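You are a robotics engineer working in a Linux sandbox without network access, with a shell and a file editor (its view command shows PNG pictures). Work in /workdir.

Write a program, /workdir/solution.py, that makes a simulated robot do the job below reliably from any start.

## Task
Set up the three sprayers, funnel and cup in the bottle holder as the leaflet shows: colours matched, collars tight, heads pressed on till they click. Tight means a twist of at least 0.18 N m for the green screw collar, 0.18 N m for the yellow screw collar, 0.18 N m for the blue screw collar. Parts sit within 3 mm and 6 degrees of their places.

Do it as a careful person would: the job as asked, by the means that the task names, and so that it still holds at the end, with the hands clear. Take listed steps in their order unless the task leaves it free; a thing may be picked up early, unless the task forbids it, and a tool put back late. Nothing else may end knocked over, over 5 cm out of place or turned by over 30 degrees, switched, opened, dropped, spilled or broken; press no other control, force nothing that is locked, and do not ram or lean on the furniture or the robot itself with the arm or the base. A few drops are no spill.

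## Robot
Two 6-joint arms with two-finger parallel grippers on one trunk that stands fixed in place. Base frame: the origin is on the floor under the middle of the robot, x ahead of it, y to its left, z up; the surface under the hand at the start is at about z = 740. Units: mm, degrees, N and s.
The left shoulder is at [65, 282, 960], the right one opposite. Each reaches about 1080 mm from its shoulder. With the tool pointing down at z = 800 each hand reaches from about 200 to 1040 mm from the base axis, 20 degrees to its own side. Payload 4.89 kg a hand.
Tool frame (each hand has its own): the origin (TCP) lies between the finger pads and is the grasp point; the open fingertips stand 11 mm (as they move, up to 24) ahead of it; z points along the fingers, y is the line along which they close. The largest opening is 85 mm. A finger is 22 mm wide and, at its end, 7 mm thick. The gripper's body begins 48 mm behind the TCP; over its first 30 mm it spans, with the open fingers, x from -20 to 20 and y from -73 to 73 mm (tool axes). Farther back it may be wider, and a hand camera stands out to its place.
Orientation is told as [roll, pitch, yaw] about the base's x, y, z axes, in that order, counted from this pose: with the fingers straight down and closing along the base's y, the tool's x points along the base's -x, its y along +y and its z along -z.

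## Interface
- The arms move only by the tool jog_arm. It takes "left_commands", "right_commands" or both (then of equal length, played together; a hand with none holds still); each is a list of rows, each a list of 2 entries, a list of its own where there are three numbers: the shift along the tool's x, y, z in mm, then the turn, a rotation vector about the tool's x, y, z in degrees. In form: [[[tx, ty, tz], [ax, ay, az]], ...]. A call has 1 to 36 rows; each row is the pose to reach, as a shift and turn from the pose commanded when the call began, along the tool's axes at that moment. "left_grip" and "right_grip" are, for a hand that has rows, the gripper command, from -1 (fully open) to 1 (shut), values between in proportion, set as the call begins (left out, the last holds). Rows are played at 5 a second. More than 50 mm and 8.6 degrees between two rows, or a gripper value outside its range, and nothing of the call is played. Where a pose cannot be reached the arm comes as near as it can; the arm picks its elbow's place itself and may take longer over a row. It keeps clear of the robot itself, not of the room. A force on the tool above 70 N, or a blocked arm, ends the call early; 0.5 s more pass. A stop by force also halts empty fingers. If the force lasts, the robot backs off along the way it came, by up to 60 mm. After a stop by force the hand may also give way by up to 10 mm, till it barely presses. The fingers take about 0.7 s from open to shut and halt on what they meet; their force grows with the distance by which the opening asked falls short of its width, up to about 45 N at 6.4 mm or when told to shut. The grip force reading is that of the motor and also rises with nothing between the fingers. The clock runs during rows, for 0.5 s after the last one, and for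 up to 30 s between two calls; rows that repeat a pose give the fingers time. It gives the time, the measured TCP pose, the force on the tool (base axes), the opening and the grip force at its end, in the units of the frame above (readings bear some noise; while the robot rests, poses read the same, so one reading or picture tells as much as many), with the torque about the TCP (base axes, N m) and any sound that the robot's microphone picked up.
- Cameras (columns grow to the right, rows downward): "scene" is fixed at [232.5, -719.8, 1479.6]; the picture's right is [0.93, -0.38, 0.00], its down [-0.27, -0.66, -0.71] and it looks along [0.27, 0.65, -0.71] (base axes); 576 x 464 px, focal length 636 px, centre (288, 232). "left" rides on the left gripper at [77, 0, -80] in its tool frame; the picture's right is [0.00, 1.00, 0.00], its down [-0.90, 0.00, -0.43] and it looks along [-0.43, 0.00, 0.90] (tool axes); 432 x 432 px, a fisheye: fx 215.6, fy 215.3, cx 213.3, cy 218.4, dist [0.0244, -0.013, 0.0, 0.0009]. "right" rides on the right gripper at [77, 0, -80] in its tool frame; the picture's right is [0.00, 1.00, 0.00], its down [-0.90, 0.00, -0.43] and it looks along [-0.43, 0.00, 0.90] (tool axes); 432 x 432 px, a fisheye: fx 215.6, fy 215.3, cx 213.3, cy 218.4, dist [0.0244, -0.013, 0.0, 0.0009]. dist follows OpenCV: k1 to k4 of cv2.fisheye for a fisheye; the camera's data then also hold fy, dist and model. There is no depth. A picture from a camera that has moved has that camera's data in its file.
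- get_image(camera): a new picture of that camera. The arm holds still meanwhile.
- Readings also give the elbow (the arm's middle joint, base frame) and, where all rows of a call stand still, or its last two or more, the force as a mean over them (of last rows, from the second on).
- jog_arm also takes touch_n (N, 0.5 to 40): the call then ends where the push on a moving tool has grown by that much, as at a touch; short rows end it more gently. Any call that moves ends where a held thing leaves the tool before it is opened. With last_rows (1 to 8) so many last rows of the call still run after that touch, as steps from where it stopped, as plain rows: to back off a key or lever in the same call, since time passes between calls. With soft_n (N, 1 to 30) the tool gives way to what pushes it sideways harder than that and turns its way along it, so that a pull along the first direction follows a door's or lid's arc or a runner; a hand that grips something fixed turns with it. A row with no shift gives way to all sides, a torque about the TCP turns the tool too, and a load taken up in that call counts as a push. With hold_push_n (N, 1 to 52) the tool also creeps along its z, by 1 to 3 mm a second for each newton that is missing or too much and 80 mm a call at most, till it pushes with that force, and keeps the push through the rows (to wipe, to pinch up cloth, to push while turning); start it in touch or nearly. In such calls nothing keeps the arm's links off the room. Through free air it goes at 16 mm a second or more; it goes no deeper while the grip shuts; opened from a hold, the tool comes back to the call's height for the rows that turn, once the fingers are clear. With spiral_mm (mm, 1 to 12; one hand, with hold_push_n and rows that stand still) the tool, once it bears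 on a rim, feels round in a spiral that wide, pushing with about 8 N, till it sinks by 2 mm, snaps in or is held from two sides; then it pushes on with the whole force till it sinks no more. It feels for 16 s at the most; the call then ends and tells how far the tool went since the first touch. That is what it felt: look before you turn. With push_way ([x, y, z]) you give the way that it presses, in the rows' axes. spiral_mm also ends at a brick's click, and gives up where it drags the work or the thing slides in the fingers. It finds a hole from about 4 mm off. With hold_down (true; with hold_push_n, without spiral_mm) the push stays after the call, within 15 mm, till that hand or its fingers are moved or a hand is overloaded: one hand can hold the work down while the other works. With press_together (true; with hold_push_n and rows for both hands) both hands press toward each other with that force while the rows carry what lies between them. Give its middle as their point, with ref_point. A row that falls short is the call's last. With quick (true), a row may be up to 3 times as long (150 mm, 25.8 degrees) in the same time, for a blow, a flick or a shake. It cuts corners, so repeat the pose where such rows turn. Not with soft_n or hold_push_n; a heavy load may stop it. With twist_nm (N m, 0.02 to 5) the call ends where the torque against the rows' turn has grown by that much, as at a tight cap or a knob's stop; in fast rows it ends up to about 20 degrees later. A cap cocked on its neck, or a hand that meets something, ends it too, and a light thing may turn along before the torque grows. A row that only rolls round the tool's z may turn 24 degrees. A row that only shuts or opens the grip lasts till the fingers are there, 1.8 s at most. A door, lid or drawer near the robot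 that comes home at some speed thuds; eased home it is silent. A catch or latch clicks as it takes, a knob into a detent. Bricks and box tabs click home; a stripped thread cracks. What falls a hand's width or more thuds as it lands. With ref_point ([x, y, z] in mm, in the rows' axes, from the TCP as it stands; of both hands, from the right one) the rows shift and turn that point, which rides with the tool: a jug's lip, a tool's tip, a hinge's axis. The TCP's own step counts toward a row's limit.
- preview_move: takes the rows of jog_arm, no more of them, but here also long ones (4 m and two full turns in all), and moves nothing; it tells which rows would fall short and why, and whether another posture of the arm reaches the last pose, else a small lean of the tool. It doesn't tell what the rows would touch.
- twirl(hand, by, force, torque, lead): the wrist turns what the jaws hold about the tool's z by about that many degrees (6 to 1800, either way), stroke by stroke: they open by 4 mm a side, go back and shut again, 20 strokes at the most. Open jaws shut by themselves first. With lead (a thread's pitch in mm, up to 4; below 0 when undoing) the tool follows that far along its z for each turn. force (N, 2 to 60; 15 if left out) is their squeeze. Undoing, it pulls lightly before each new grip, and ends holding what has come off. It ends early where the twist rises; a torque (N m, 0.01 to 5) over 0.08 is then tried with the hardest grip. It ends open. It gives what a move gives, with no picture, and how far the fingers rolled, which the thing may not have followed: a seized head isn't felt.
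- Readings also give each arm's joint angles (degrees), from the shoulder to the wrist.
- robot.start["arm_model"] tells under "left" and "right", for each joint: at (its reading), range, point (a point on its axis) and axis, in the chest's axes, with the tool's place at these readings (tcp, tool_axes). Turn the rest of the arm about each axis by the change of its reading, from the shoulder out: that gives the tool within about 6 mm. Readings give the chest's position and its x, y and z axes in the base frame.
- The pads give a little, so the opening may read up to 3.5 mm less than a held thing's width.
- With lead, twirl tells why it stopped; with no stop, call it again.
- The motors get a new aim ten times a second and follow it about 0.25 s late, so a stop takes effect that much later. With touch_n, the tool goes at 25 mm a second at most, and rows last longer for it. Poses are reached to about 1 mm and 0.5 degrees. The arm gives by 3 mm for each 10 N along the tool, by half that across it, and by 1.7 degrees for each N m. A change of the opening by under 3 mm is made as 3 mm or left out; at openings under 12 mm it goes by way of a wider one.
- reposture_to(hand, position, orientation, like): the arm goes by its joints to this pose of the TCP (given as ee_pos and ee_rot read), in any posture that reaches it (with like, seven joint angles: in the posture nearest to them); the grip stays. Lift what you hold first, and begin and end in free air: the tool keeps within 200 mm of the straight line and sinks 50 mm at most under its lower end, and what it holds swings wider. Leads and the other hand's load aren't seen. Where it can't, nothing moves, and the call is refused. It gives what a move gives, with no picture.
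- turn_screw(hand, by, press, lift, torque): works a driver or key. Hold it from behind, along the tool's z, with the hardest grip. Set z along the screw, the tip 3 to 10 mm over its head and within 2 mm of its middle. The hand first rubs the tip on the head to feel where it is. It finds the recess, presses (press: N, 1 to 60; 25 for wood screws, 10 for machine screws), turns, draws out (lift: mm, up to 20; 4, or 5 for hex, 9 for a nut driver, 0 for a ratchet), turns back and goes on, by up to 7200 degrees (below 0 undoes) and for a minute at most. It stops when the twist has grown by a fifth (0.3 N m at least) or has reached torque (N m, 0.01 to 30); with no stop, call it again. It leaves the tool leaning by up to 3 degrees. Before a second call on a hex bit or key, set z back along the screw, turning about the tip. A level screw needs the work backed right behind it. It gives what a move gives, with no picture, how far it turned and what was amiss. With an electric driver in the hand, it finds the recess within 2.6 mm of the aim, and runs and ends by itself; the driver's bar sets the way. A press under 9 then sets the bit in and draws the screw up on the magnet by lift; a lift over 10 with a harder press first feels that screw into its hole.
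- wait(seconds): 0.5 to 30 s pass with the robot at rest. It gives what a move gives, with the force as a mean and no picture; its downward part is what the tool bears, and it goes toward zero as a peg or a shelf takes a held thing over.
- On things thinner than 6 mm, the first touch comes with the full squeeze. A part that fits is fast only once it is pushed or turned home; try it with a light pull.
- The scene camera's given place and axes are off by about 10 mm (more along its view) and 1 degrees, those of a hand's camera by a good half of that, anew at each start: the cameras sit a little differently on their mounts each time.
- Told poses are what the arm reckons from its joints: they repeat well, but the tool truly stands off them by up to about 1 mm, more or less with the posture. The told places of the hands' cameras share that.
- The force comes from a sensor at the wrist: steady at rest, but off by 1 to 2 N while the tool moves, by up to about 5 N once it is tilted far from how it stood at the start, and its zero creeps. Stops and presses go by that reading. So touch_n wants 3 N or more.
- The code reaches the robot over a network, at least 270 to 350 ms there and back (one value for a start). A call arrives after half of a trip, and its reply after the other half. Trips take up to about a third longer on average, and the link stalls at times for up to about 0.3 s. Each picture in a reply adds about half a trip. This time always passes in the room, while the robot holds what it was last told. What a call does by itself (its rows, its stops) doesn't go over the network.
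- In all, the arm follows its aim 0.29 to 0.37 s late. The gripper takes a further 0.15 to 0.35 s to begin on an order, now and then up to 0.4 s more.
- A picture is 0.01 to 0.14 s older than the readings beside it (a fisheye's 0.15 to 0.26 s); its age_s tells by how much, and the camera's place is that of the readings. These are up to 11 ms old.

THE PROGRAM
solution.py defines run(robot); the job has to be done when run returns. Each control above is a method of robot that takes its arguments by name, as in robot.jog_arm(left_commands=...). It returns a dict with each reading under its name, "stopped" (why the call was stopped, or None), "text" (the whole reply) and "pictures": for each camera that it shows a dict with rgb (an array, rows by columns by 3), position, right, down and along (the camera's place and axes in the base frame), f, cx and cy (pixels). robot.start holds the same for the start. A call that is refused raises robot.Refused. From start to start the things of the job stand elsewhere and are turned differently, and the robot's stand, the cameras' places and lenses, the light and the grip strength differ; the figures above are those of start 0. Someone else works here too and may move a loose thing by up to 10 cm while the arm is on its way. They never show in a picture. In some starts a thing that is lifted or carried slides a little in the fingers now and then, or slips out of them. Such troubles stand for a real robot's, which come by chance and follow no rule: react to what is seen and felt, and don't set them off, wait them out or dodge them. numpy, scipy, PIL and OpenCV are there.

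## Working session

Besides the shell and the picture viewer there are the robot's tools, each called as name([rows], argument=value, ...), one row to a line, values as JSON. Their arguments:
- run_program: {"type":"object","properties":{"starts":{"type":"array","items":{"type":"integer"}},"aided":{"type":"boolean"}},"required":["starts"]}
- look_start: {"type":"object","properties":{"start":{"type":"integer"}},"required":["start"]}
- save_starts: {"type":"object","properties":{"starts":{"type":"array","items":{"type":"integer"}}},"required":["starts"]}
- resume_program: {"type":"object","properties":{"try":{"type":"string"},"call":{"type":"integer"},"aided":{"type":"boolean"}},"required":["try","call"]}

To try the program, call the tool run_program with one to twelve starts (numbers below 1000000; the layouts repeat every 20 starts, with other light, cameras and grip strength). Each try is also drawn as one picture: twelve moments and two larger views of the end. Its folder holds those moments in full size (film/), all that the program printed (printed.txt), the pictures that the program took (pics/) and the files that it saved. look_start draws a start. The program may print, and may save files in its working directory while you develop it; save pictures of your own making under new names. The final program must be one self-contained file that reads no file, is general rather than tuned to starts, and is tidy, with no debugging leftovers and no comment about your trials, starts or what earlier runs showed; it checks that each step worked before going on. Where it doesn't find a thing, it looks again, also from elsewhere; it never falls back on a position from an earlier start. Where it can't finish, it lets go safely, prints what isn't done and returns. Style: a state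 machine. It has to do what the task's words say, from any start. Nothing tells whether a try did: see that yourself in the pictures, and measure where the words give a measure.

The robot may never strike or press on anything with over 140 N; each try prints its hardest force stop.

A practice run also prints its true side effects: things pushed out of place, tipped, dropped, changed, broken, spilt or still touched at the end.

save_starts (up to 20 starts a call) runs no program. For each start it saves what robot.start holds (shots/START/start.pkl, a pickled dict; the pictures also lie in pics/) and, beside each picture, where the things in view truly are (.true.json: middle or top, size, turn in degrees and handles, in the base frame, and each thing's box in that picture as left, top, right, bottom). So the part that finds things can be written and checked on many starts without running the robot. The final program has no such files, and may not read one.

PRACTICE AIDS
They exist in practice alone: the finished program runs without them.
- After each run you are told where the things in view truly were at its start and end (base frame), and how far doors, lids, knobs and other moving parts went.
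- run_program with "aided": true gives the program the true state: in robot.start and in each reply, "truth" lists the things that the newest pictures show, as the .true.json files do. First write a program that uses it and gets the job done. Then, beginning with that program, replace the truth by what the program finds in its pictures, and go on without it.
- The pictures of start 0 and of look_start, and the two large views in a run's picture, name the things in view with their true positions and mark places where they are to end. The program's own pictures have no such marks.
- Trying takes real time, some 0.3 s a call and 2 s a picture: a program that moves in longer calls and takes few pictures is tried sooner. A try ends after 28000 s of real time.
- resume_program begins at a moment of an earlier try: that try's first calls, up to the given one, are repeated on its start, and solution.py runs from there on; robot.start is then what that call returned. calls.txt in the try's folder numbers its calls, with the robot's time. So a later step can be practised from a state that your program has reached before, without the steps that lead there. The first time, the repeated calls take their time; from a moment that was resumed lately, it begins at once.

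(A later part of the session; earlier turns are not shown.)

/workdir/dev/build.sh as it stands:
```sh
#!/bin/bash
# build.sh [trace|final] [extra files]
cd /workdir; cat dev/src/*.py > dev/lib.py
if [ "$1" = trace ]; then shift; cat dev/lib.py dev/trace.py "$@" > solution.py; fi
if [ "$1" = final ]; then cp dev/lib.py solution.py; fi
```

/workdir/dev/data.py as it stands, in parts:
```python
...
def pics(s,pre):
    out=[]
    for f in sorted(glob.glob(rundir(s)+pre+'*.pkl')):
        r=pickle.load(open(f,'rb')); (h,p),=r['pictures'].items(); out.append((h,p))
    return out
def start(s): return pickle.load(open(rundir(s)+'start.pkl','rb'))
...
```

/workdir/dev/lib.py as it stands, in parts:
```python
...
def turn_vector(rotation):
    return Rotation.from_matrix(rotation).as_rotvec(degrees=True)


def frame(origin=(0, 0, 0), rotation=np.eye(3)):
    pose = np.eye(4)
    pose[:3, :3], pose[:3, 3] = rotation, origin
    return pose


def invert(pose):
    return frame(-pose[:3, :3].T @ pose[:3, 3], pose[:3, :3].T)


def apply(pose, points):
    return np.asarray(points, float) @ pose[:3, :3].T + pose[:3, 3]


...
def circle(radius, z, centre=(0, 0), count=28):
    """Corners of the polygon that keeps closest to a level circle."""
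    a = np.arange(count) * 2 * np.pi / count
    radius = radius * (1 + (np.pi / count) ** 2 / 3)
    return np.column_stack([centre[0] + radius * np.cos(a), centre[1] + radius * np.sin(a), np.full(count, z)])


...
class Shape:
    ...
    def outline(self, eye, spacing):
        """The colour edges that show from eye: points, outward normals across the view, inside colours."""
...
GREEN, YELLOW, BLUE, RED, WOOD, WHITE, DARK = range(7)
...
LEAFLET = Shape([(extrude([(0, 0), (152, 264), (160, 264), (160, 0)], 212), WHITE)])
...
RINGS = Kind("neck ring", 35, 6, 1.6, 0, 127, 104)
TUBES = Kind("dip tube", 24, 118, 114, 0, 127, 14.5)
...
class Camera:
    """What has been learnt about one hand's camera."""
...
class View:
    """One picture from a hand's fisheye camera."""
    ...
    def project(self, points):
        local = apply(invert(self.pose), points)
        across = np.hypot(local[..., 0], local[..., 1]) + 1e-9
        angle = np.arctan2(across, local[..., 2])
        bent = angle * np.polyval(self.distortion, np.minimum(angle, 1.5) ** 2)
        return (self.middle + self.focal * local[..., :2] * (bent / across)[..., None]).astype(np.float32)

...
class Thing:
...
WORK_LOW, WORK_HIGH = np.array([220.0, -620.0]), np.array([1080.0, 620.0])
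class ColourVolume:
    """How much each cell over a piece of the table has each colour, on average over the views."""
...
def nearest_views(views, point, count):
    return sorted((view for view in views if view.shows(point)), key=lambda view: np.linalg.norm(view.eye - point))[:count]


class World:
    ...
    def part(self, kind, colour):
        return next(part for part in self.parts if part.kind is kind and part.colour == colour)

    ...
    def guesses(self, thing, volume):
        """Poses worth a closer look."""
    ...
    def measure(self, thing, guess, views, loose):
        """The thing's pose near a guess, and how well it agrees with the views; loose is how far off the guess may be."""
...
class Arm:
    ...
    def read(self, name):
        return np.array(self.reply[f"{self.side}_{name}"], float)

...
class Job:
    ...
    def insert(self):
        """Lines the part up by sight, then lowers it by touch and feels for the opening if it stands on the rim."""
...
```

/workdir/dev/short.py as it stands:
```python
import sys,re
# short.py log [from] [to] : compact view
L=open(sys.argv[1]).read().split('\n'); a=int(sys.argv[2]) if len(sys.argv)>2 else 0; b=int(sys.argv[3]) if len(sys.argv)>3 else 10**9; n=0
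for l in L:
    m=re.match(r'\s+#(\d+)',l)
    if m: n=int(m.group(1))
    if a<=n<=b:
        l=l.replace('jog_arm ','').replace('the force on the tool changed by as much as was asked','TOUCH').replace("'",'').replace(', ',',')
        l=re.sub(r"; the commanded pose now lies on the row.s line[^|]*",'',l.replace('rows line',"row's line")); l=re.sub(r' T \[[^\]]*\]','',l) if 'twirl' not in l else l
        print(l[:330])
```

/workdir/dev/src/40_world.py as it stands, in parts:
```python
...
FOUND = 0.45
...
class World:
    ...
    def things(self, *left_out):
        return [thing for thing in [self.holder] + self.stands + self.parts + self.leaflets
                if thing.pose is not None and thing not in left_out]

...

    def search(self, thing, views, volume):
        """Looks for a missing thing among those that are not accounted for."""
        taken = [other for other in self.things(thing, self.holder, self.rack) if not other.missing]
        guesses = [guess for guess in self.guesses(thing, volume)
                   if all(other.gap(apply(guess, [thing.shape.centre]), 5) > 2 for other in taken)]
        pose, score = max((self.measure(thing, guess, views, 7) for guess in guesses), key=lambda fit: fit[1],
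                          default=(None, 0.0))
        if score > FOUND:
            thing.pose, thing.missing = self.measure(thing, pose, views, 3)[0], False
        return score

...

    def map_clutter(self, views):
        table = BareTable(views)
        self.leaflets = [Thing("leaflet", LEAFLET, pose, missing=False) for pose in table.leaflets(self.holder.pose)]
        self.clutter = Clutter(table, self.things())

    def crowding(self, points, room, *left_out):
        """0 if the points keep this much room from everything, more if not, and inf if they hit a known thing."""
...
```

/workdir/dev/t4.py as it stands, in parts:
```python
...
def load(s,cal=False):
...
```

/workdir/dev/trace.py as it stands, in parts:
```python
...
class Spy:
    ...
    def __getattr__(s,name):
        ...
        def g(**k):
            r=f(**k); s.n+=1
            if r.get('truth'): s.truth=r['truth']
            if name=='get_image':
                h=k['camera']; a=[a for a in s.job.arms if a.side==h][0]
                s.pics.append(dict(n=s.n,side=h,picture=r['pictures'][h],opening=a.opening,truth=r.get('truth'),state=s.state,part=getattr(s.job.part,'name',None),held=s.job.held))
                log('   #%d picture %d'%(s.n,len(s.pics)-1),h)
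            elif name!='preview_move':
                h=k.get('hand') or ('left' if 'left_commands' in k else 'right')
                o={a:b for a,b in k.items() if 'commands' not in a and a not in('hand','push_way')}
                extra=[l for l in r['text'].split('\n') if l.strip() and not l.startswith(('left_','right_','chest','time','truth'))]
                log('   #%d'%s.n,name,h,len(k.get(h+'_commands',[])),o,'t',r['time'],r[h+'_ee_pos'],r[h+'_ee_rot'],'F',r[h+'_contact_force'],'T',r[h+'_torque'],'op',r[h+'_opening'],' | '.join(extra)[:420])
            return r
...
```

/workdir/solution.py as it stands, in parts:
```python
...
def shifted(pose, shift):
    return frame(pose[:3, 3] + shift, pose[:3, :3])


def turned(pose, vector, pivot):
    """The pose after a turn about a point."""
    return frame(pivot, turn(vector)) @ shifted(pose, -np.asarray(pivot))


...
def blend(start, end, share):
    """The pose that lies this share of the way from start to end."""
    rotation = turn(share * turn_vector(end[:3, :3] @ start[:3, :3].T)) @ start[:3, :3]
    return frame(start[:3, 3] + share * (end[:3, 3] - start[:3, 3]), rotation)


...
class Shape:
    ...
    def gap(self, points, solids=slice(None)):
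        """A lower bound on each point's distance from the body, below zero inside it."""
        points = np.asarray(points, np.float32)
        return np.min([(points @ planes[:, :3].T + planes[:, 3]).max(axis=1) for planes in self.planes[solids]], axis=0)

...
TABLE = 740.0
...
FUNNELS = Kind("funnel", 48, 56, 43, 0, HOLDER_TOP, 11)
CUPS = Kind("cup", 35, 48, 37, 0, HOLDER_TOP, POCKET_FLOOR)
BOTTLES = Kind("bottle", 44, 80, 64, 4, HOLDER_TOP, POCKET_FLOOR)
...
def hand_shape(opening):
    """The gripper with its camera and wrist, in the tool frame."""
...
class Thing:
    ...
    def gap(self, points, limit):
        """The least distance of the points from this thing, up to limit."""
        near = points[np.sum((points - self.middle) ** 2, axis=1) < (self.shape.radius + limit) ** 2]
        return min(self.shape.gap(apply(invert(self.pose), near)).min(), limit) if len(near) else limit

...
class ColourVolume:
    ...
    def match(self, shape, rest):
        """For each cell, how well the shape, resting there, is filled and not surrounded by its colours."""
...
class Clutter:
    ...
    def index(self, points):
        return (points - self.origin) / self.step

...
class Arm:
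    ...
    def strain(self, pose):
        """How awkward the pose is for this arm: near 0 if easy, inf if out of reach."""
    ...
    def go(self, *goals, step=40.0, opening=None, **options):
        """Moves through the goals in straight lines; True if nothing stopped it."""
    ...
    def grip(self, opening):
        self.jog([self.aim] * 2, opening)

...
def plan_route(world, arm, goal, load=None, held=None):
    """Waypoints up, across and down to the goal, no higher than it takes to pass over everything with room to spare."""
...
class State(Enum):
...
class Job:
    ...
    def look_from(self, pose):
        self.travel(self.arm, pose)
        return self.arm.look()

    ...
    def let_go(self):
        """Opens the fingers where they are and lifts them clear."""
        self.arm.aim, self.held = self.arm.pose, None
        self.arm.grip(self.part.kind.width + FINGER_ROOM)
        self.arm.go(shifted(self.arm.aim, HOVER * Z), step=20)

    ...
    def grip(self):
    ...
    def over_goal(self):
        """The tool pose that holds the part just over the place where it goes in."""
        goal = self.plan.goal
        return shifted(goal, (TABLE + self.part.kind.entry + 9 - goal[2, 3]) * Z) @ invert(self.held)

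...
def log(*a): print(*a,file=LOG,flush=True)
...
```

View /workdir/runs/011_start2/film.png

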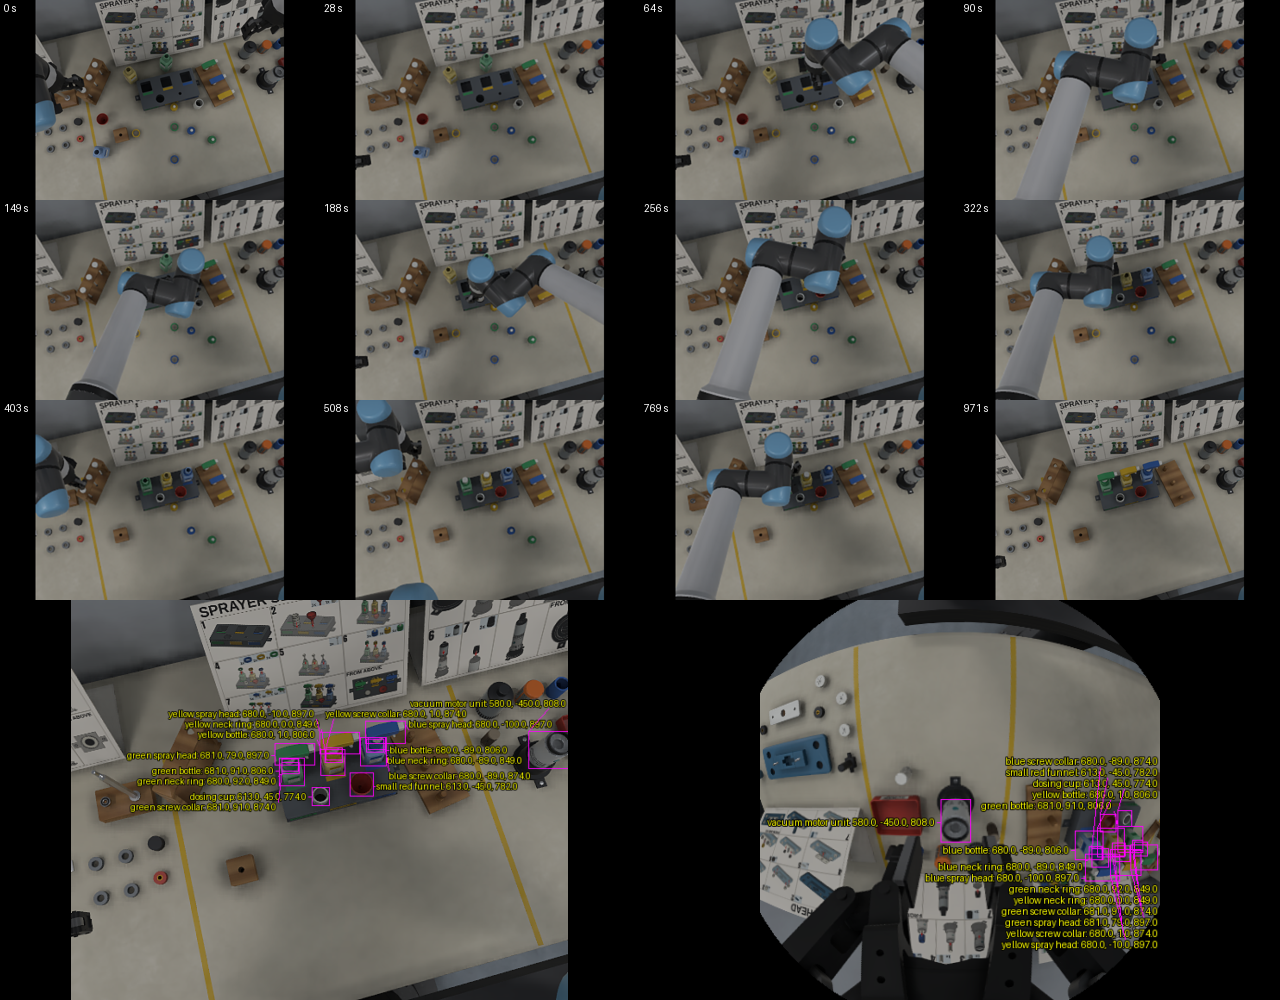

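```bash
cd /workdir && sed -i "s/if l.strip() and not l.startswith((/if l.strip() and 'joints allow' not in l and not l.startswith((/" dev/trace.py && python - <<'E'
s=open('/workdir/dev/short.py').read()
s=s.replace("        print(l[:330])","        l=re.sub(r'(left|right) joints allow[^\\]]*\\]','',l); l=re.sub(r'stopped in row \\d+ \\(\\w+ hand\\): ','STOP ',l); l=re.sub(r'(\\.\\d\\d)\\d+',r'\\1',l)\n        print(l[:400])")
open('/workdir/dev/short.py','w').write(s)
E
python dev/short.py runs/011_start2/log.txt | grep -A7 -E "^(INSERT|PRESS|TIGHTEN)" | grep -E "INSERT|PRESS|touch_n|spiral|twirl|believed" | cut -c1-360
```

```text
INSERT funnel cpu 45
   #57 left 11 {touch_n: 6} t 150.9 [614.1,-45.3,842.0] [-0.2,0.4,-30.1] F [-0.4,0.5,-0.9] op 46.4  | STOP TOUCH
   #58 left 5 {hold_push_n: 9,spiral_mm: 4} t 158.4 [612.2,-44.3,815.3] [0.2,-0.6,-30.1] F [-0.4,0.9,1.3] op 46.0  | the left tool went since the first touch: [-1.7,1.0,-0.5] | STOP it sank and bears again,or is held from two sides; the commanded pose is now the measured one
   believed funnel [613.2 -45.5 791.1] [ -0.4  -0.6 -30. ] truth [613.0,-45.0,782.0] [750.0,814.0] yaw -165.0 tilt 2
INSERT cup cpu 45
   #72 right 12 {touch_n: 6} t 190.3 [614.3,45.6,839.2] [0.2,0.2,29.7] F [0.0,0.3,-0.7] op 34.8  | STOP TOUCH
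   #73 right 5 {hold_push_n: 9,spiral_mm: 4} t 198.7 [613.0,43.9,807.3] [1.0,-0.4,30.7] F [-0.1,2.1,-0.2] op 34.8  | the right tool went since the first touch: [-1.1,-1.9,0.3] | STOP it sank and bears again,or is held from two sides; the commanded pose is now the measured one
   believed cup [613.4  45.1 789.6] [-0.1 -0.1 14.8] truth [613.0,44.0,774.0] [746.0,802.0] yaw -135.0 tilt 1
INSERT yellow bottle cpu 46
   #87 left 12 {touch_n: 6} t 231.9 [678.4,0.5,833.1] [0.4,-1.1,0.2] F [-0.4,1.0,1.3] op 42.0  | STOP TOUCH
   believed yellow bottle [681.6  -0.6 786.7] [-0.2  0.9  0.1] truth [679.0,1.0,807.0] [746.0,868.0] yaw 90.0 tilt 1
INSERT blue bottle cpu 47
   #101 left 12 {touch_n: 6} t 262.4 [678.8,-89.2,862.3] [0.0,-0.2,-0.1] F [-0.2,0.5,1.4] op 42.0  | STOP TOUCH
   #102 left 5 {hold_push_n: 9,spiral_mm: 4} t 267.6 [679.9,-90.5,832.3] [0.1,0.2,-0.1] F [-0.8,1.2,1.1] op 42.0  | the left tool went since the first touch: [0.8,-1.2,-30.0] | STOP it sank and bears again,or is held from two sides; the commanded pose is now the measured one
   believed blue bottle [681.2 -90.3 787.6] [ 0.5  0.6 89.9] truth [679.0,-90.0,806.0] [746.0,867.0] yaw -90.0 tilt 0
INSERT green bottle cpu 47
   #115 left 12 {touch_n: 6} t 294.4 [680.8,90.4,832.8] [0.2,-0.5,-89.8] F [-0.5,0.3,5.2] op 42.0 
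   believed green bottle [680.2  88.6 788. ] [0.6 0.1 0.1] truth [681.0,90.0,807.0] [746.0,867.0] yaw -179.0 tilt 0
INSERT green neck ring cpu 49
   #128 left 9 {touch_n: 6} t 322.1 [680.5,89.7,868.7] [-0.3,0.5,-90.3] F [-0.7,1.2,4.5] op 34.1 
   believed green neck ring [679.9  89.5 876.8] [ -1.6  -1.  -60.1] truth [680.0,90.0,848.0] [843.0,853.0] yaw -167.0 tilt 0
INSERT yellow neck ring cpu 50
   #141 left 9 {touch_n: 6} t 349.3 [680.7,0.3,868.1] [0.1,1.8,-0.6] F [-0.3,1.3,4.3] op 34.8 
   believed yellow neck ring [680.3  -0.6 875.3] [-1.4 -1.5 89.6] truth [681.0,0.0,848.0] [843.0,854.0] yaw 66.0 tilt 1
INSERT blue neck ring cpu 50
   #155 right 9 {touch_n: 6} t 384.4 [679.5,-89.9,868.7] [-0.1,0.8,-0.2] F [-0.6,0.2,4.4] op 34.1 
   believed blue neck ring [680.1 -89.9 875.9] [  0.3  -1.1 -45.2] truth [679.0,-90.0,848.0] [843.0,854.0] yaw 12.0 tilt 1
INSERT green dip tube cpu 56
   #169 left 23 {touch_n: 6} t 423.9 [680.4,87.8,925.6] [0.0,0.2,-89.9] F [-0.3,1.4,0.1] op 23.7 
   #170 left 9 {touch_n: 6} t 426.8 [680.5,88.1,892.2] [0.0,0.3,-89.9] F [-0.8,1.8,4.6] op 23.7 
   believed green dip tube [679.7  87.8 877. ] [-0.5  0.6 90. ] truth [681.0,89.0,815.0] [754.0,876.0] yaw 180.0 tilt 0
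INSERT yellow dip tube cpu 61
   #183 left 23 {touch_n: 6} t 460.3 [681.1,1.5,923.5] [0.0,0.5,30.1] F [-0.5,1.0,0.8] op 23.1 
   #184 left 9 {touch_n: 6} t 463.2 [680.9,1.2,891.1] [-0.2,0.3,30.1] F [-0.5,1.0,5.2] op 23.1 
   believed yellow dip tube [681.5   0.1 876.3] [ -0.5   0.2 179.6] truth [681.0,1.0,815.0] [754.0,876.0] yaw -90.0 tilt 0
INSERT blue dip tube cpu 67
   #211 left 23 {touch_n: 6} t 529.9 [678.5,-91.6,924.7] [0.1,0.4,-90.1] F [-0.6,0.9,0.6] op 23.1 
   #212 left 9 {touch_n: 6} t 532.9 [678.7,-91.5,893.1] [0.1,0.4,-90.1] F [-0.4,1.2,0.7] op 23.1  | STOP TOUCH
   believed blue dip tube [680.  -91.8 876.8] [-0.9  0.5 59.9] truth [679.0,-91.0,816.0] [755.0,877.0] yaw 148.0 tilt 0
INSERT blue screw collar cpu 69
   #226 right 7 {touch_n: 6} t 568.4 [679.4,-89.7,891.9] [0.1,-1.1,30.1] F [-0.3,0.8,4.3] op 32.8 
   believed blue screw collar [679.9 -89.8 885.5] [-0.8  1.1 -0.1] truth [679.0,-90.0,880.0] [863.0,898.0] yaw -150.0 tilt 1
   #230 right 7 {touch_n: 6} t 577.4 [679.2,-89.8,891.4] [0.4,0.2,15.2] F [-0.3,0.4,-0.3] op 48.0 
   #231 twirl right 0 {by: 1400,force: 15,torque: 0.25,lead: 3.0} t 642.2 [680.9,-89.6,886.4] [0.2,0.2,50.3] F [0.0,0.3,-0.8] T [-0.02,0.01,0.0] op 48.4 fingers rolled: 742.0 | strokes: 7 | stopped: the twist at the wrist rose to the torque asked for
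INSERT green screw collar cpu 71
   #246 left 7 {touch_n: 6} t 677.7 [680.6,89.7,903.1] [0.4,-1.2,-75.4] F [0.2,1.2,0.3] op 32.8  | STOP TOUCH
   #247 left 5 {hold_push_n: 9,spiral_mm: 4} t 695.9 [679.9,90.5,891.2] [0.5,-1.5,-74.3] F [0.8,0.1,7.8] op 32.8  | the left tool went since the first touch: [-0.5,0.0,-1.2]
   believed green screw collar [681.1  89.1 887.7] [  0.9   0.4 -30.1] truth [680.0,91.0,880.0] [863.0,898.0] yaw 161.0 tilt 0
   #251 left 7 {touch_n: 6} t 705.7 [679.6,91.3,890.5] [0.2,0.4,-15.0] F [-0.3,1.2,0.5] op 47.6 
   #252 twirl left 0 {by: 1400,force: 15,torque: 0.25,lead: 3.0} t 769.5 [680.6,89.6,886.1] [0.3,0.7,14.2] F [-0.3,1.2,1.0] T [-0.15,-0.07,0.03] op 49.1 fingers rolled: 742.0 | strokes: 7 | stopped: the twist at the wrist rose to the torque asked for
INSERT yellow screw collar cpu 73
   #266 right 7 {touch_n: 6} t 801.8 [676.8,-0.7,892.3] [0.1,-12.3,29.8] F [0.0,-0.2,1.4] op 32.4  | STOP TOUCH
   believed yellow screw collar [680.1   0.6 883.9] [-0.3  0.7 29.7] truth [680.0,1.0,880.0] [863.0,898.0] yaw 161.0 tilt 0
   #270 right 7 {touch_n: 6} t 809.9 [679.2,1.0,890.8] [0.1,0.0,30.1] F [0.3,0.7,0.2] op 48.4 
   #271 twirl right 0 {by: 1400,force: 15,torque: 0.25,lead: 3.0} t 872.4 [679.8,-0.1,886.0] [0.5,0.2,54.1] F [0.1,0.5,-0.5] T [-0.04,0.02,-0.01] op 48.8 fingers rolled: 752.0 | strokes: 7 | stopped: the twist at the wrist rose to the torque asked for
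INSERT blue spray head cpu 73
   #284 right 6 {touch_n: 6} t 896.1 [680.7,-90.5,931.6] [0.1,-0.5,90.3] F [0.0,0.3,-0.8] op 22.0  | STOP TOUCH
PRESS blue spray head cpu 73
   #285 right 9 {touch_n: 22} t 898.9 [680.3,-89.4,925.1] [-0.2,-0.3,90.2] F [-1.8,1.1,17.1] op 22.0  | heard: snap
INSERT yellow spray head cpu 74
   #298 right 6 {touch_n: 6} t 924.8 [680.5,0.6,931.7] [0.1,-1.4,90.3] F [-0.1,0.3,-1.1] op 22.0  | STOP TOUCH
   believed yellow spray head [681.1   0.7 899.7] [ -0.8  -1.  -89.9] truth [680.0,-10.0,903.0] [874.0,932.0] yaw -90.0 tilt 1
PRESS yellow spray head cpu 74
   #299 right 8 {touch_n: 22} t 927.4 [680.9,1.1,925.0] [-0.1,-1.2,90.2] F [-2.0,-1.0,15.0] op 22.0  | heard: snap
   believed yellow spray head [681.    2.  881.5] [ -0.1  -0.3 -89.5] truth [680.0,-10.0,897.0] [868.0,925.0] yaw -90.0 tilt 0
INSERT green spray head cpu 74
   #312 right 6 {touch_n: 6} t 953.3 [680.9,87.4,940.3] [0.0,-12.4,90.0] F [0.3,0.2,1.2] op 22.0  | STOP TOUCH
   #313 right 5 {hold_push_n: 9,spiral_mm: 4} t 958.0 [681.5,86.3,932.6] [-0.1,-11.9,90.0] F [0.1,-0.4,0.8] op 22.0  | the right tool went since the first touch: [0.3,-1.3,-7.7] | STOP it sank and bears again,or is held from two sides; the commanded pose is now the measured one
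   believed green spray head [680.7  90.8 900.2] [  0.3   0.4 -90.2] truth [681.0,78.0,899.0] [867.0,932.0] yaw -90.0 tilt 8
PRESS green spray head cpu 74
   #314 right 9 {touch_n: 22} t 961.0 [681.4,86.8,928.0] [-0.3,-12.4,90.2] F [-0.1,-0.5,0.4] op 22.0  | heard: snap | STOP TOUCH
   believed green spray head [681.2  90.3 883.6] [  0.6   0.1 -89.8] truth [681.0,79.0,897.0] [865.0,928.0] yaw -90.0 tilt 5
```

```bash
cd /workdir && python dev/short.py runs/011_start0/log.txt | grep -n -E "yellow neck|picture" | sed -n '/yellow neck/,$p' | head -30
```

```text
50:SEARCH yellow neck ring cpu 45
53:   #50 picture 22 right
55:   #52 picture 23 right
57:   #54 picture 24 right
60:   #57 picture 25 right
62:   #59 picture 26 right
64:   #61 picture 27 right
65:   believed yellow neck ring [ 598.9 -142.7  740. ] [ 0.  0. -0.] truth [755.0,182.0,745.0] [740.0,750.0] yaw 42.0 tilt 0
66:CHOOSE yellow neck ring cpu 46
70:   #63 picture 28 right
80:   #69 picture 29 right
89:   #75 picture 30 right
95:   #77 picture 31 right
106:   #84 picture 32 right
115:   #90 picture 33 right
122:   #93 picture 34 left
132:   #99 picture 35 left
140:   #104 picture 36 left
147:   #107 picture 37 right
157:   #113 picture 38 right
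165:   #118 picture 39 right
172:   #121 picture 40 left
183:   #128 picture 41 left
191:   #133 picture 42 left
194:   plan yellow neck ring 0.56 right pick [ 598.9 -142.7  764.9] 75 lean 0 place yaw 0
195:APPROACH yellow neck ring cpu 55
198:   #136 picture 43 right
199:   believed yellow neck ring [ 598.9 -142.7  740. ] [ 0.  0. -0.] truth [755.0,182.0,745.0] [740.0,750.0] yaw 42.0 tilt 0
200:CHOOSE yellow neck ring cpu 55
201:SEARCH yellow neck ring cpu 55
```

```bash
cd /workdir && cat > dev/rl.py <<'E'
import sys,glob,pickle,time; sys.path.insert(0,'/workdir/dev')
from lib import *
np.set_printoptions(precision=2,suppress=True,linewidth=200)
def ps(T): return np.round(T[:3,3],1),np.round(turn_vector(T[:3,:3]),1)
def tname(p): return {'funnel':'small red funnel','cup':'dosing cup'}.get(p.name,'dip tube' if getattr(p,'kind',None) is TUBES else p.name)
def load_run(d,n=None):
    """views, records, world as of the last saved state at or before call n (the first if None)"""
    R=pickle.load(open(d+'/pics.pkl','rb')); fs=sorted(glob.glob(d+'/state*.pkl'))
    f=fs[0] if n is None else [f for f in fs if int(f[-7:-4])<=n][-1]
    S=pickle.load(open(f,'rb')); cams={k:Camera(c,t,2.) for k,(c,t) in S['cams'].items()}
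    V=[View(r['picture'],cams[r['side']],r['opening']) for r in R]
    W=World()
    for t in [W.holder]+W.stands+W.parts:
        t.pose,t.missing,done=S['things'][t.name]
        if done is not None: t.done=done
    W.leaflets=[Thing('leaflet',LEAFLET,p,missing=False) for p in S['leaflets']]
    return V,R,W
def draw(v,items,scale=2,centre=None,half=None):
    im=cv2.resize(v.rgb[...,::-1],None,fx=scale,fy=scale,interpolation=cv2.INTER_CUBIC)
    for shape,pose,*col in items:
        pts,_,_=shape.outline(apply(invert(pose),v.eye),2.0)
        for q in v.project(apply(pose,pts)): cv2.circle(im,tuple(np.round((q+.5)*scale-.5).astype(int).tolist()),0,col[0] if col else (255,0,255),-1)
    if centre is not None:
        c=(v.project(np.array(centre,float))*scale).round().astype(int); h=half*scale
        im=cv2.copyMakeBorder(im,h,h,h,h,cv2.BORDER_CONSTANT); c=np.clip(c,0,432*scale); im=im[c[1]:c[1]+2*h,c[0]:c[0]+2*h]
    return im
def grid(ims,cols,path):
    ims=list(ims); ims+=[np.zeros_like(ims[0])]*(-len(ims)%cols)
    cv2.imwrite(path,np.vstack([np.hstack(ims[k:k+cols]) for k in range(0,len(ims),cols)]))
E
cat > dev/t10.py <<'E'
from rl import *
V,R,W=load_run('/workdir/runs/011_start0'); V=V[:22]
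for t in W.stands+W.parts: print(t.name,t.missing,None if t.pose is None else ps(t.pose)[0])
p=W.part(RINGS,YELLOW); c=np.array([755,182,745.])
vol=ColourVolume(V,WORK_LOW,WORK_HIGH)
for g in W.guesses(p,vol): q=W.measure(p,g,V,7); print(ps(g)[0],ps(q[0])[0],q[1])
print(W.measure(p,frame((755,182,740)),V,7)[1])
grid([draw(v,[],3,c,40) for v in nearest_views(V,c,8)],4,'/workdir/v/a.png')
E
OMP_NUM_THREADS=1 python dev/t10.py; python - <<'E'
import pickle,numpy as np
s=pickle.load(open('/workdir/runs/006_start30/start.pkl','rb'))
for h in ('left','right'):
    print(h,{k:(v if k!='joints' else '') for k,v in s['arm_model'][h].items()})
    for j in s['arm_model'][h].get('joints',[]): print(j)
print([k for k in s])
E
```

```text
tube rack False [709.4 282.9 739.8]
head stand False [ 628.1 -263.3  740.1]
funnel block False [504.3 243.9 739.8]
green bottle False [543.7 105.6 739.2]
yellow bottle False [851.9 294.8 740.2]
blue bottle False [416.8  73.3 739.4]
green spray head False [ 702.5 -246.5  781.7]
yellow spray head False [ 552.5 -248.6  781.7]
blue spray head False [ 627.8 -247.7  781.5]
funnel False [486.  -70.4 739.4]
cup False [ 405.9 -358.   739.9]
green screw collar False [555.7 -36.1 739.8]
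yellow screw collar False [754.  181.5 740.2]
blue screw collar False [504.3 327.2 740.1]
green neck ring False [747.6  94.3 740.2]
yellow neck ring True None
blue neck ring False [580.4 290.5 740.1]
green dip tube False [709.6 283.3 749.5]
yellow dip tube False [765.9 290.6 749.6]
blue dip tube False [653.2 275.8 749.2]
[757. 184. 740.] [755.9 183.3 740. ] 0.8812896736270898
[ 598. -149.  740.] [ 598.3 -148.4  740.1] 0.3391454195451601
[ 547. -263.  750.] [ 545.7 -262.   750. ] 0.29773142372728234
[ 862. -137.  740.] [ 862. -137.  740.] 0.0
[ 847. -143.  740.] [ 847. -143.  740.] 0.0
[847. 292. 740.] [848.1 292.4 740. ] 0.4516409772137801
0.8812775276288981
left {'at': [-2.71, 17.48, 0.0, 80.47, 97.96, 89.99, -2.69], 'range': [[-170.0, 170.0], [-95.0, 112.0], [0.0, 0.0], [2.0, 164.0], [-66.0, 273.0], [-170.0, 170.0], [-175.0, 175.0]], 'point': [[60.0, 420.0, 0.0], [66.5, 282.2, 0.0], [66.5, 282.2, 0.0], [187.9, 419.0, 405.4], [575.7, 437.4, 351.1], [581.7, 310.6, 351.1], [681.6, 315.3, 251.1]], 'axis': [[0.0, 0.0, -1.0], [-0.0473, 0.9989, 0.0], [0.0, 0.0, 0.0], [-0.0473, 0.9989, 0.0], [0.0473, -0.9989, 0.0], [0.9989, 0.0473, 0.0001], [-0.0001, 0.0002, 1.0]], 'slides': [False, False, False, False, False, False, False], 'tcp': [681.6, 315.2, 109.1], 'tool_axes': [[-1.0, -0.0004, -0.0001], [-0.0004, 1.0, -0.0002], [0.0001, -0.0002, -1.0]]}
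right {'at': [0.29, 15.67, 0.0, 79.55, 95.23, 90.01, 0.28], 'range': [[-170.0, 170.0], [-95.0, 112.0], [0.0, 0.0], [2.0, 164.0], [-66.0, 273.0], [-170.0, 170.0], [-175.0, 175.0]], 'point': [[60.0, -420.0, 0.0], [59.3, -282.0, 0.0], [59.3, -282.0, 0.0], [174.7, -412.4, 409.2], [565.1, -410.5, 373.5], [564.5, -283.5, 373.5], [664.5, -283.0, 273.6]], 'axis': [[0.0, 0.0, 1.0], [-0.005, 1.0, 0.0], [0.0, 0.0, 0.0], [-0.005, 1.0, 0.0], [0.005, -1.0, 0.0], [-1.0, -0.005, -0.0001], [0.0001, -0.0001, -1.0]], 'slides': [False, False, False, False, False, False, False], 'tcp': [664.5, -283.0, 131.5], 'tool_axes': [[-1.0, -0.0002, -0.0001], [-0.0002, 1.0, -0.0001], [0.0001, -0.0001, -1.0]]}
['stopped', 'text', 'time', 'left_ee_pos', 'left_ee_rot', 'left_contact_force', 'left_torque', 'left_opening', 'left_gripper_force', 'left_joint angles', 'left_elbow', 'right_ee_pos', 'right_ee_rot', 'right_contact_force', 'right_torque', 'right_opening', 'right_gripper_force', 'right_joint angles', 'right_elbow', 'chest position', 'chest axes', 'truth', 'pictures', 'arm_model']
```

View /workdir/v/a.png

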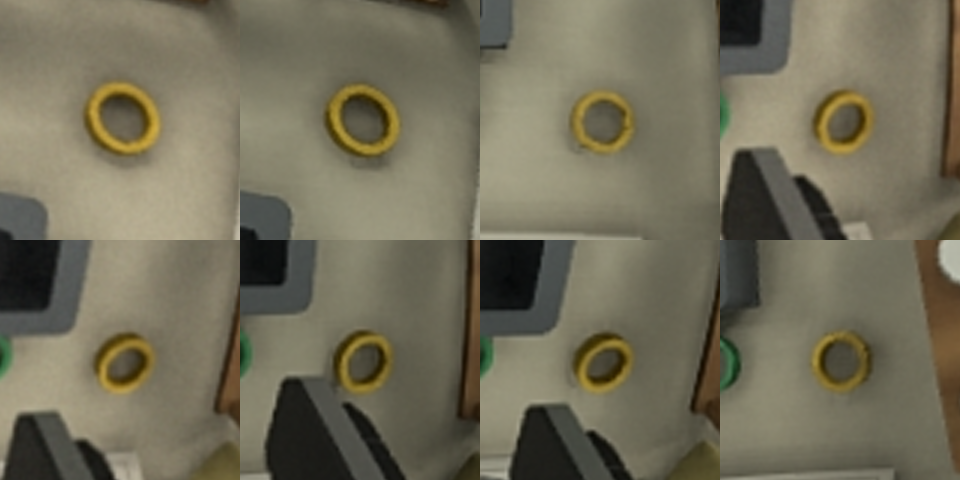

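```bash
cd /workdir && python - <<'E'
p='dev/src/40_world.py'; s=open(p).read()
a=s.index("    def search(self, thing, views, volume):"); b=s.index("    def map_clutter")
s=s[:a]+'''    def vacant(self, thing, pose):
        """Whether no other thing is known to be there."""
        return all(other.gap(apply(pose, [thing.shape.centre]), 5) > 2
                   for other in self.things(thing, self.holder, self.rack) if not other.missing)

    def take_stock(self, views, low=WORK_LOW, high=WORK_HIGH):
        """Searches this piece of the table for whatever is missing; the best matches are settled first."""
        volume = ColourVolume(views, np.maximum(low, WORK_LOW), np.minimum(high, WORK_HIGH))
        for group in (self.stands, self.parts):
            matches = [(*self.measure(thing, guess, views, 7), thing) for thing in group if thing.missing
                       for guess in self.guesses(thing, volume) if self.vacant(thing, guess)]
            for pose, score, thing in sorted(matches, key=lambda match: -match[1]):
                if thing.missing and score > FOUND and self.vacant(thing, pose):
                    thing.pose, thing.missing = self.measure(thing, pose, views, 3)[0], False

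'''+s[b:]
open(p,'w').write(s)
E
cat > dev/drop1.py <<'E'

# ---- practice: lets parts go on their way and photographs where they land
def prepare(job,spy):
    rng=np.random.default_rng(int(spy.start['left_ee_pos'][0]*10)); early=rng.random()<0.4
    carry=job.carry
    def dropping():
        arm,part=job.arm,job.part
        if (part.kind in (FUNNELS,CUPS,BOTTLES))!=early: return State.LEAVE if early and not job.let_go() else carry()
        arm.go(shifted(arm.aim,40*Z),step=12)
        way=[arm.aim]+plan_route(job.world,arm,job.over_goal(),part,job.held); f=rng.uniform(0.3,2.6); k=int(f)
        arm.go(*way[1:k+1],blend(way[k],way[k+1],f-k),step=25)
        at=arm.pose@job.held; arm.aim=turned(arm.aim,rng.normal(0,4,3),arm.aim[:3,3]); arm.go(arm.aim); job.let_go()
        log('DROPPED',part.name,at[:3,3]); n=len(spy.pics); spy.state='DROP'
        c=np.append(at[:2,3],TABLE); arm.grip(85)
        for yaw in (-90,0,90,180):
            for pose in (lookout(c,yaw,d,p) for d,p in ((300,-15),(350,-10),(400,0))):
                if np.isfinite(arm.strain(pose)) and job.world.crowding(apply(pose,hand_shape(85).skin),20)==0: job.look_from(pose); break
        part.done=True; part.pose=frame((2000,0,740)); 
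        if part.kind is TUBES: part.name+=' x'
        return State.CHOOSE
    job.carry=dropping
E
bash dev/build.sh trace dev/drop1.py; grep -n "def lookout" -A4 solution.py | head; python dev/short.py runs/011_start2/log.txt 314 330 | cut -c1-200
```

```text
854:def lookout(point, yaw, distance, pitch=0.0):
855-    """The tool pose from which the camera has this point well in view."""
856-    rotation = turn(yaw * Z) @ turn(pitch * Y) @ DOWN
857-    return frame(point - rotation @ (CAMERA_MOUNT[:3, 3] + distance * np.array([-0.3, 0, 0.954])), rotation)
858-
   #314 right 9 {touch_n: 22} t 961.0 [681.4,86.8,928.0] [-0.3,-12.4,90.2] F [-0.1,-0.5,0.4] op 22.0  | heard: snap | STOP TOUCH
RELEASE green spray head cpu 74
   #315 right 2 {right_grip: 0.13} t 963.1 [681.6,86.7,928.2] [-0.3,-12.4,90.2] F [0.2,0.2,0.0] op 36.8 
   #316 right 4 {} t 964.8 [681.7,86.6,993.6] [-0.3,-12.4,90.2] F [0.1,0.0,-0.8] op 36.8 
CHECK green spray head cpu 74
   #317 picture 76 right
   believed green spray head [681.2  90.3 883.6] [  0.6   0.1 -89.8] truth [681.0,79.0,897.0] [865.0,928.0] yaw -90.0 tilt 5
CHOOSE green spray head cpu 74
INSPECT  cpu 74
LEAVE  cpu 74
   #318 right 20 {} t 970.4 [449.2,-449.4,1102.0] [0.0,0.1,-0.2] F [0.2,0.6,-0.7] op 36.8 
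```

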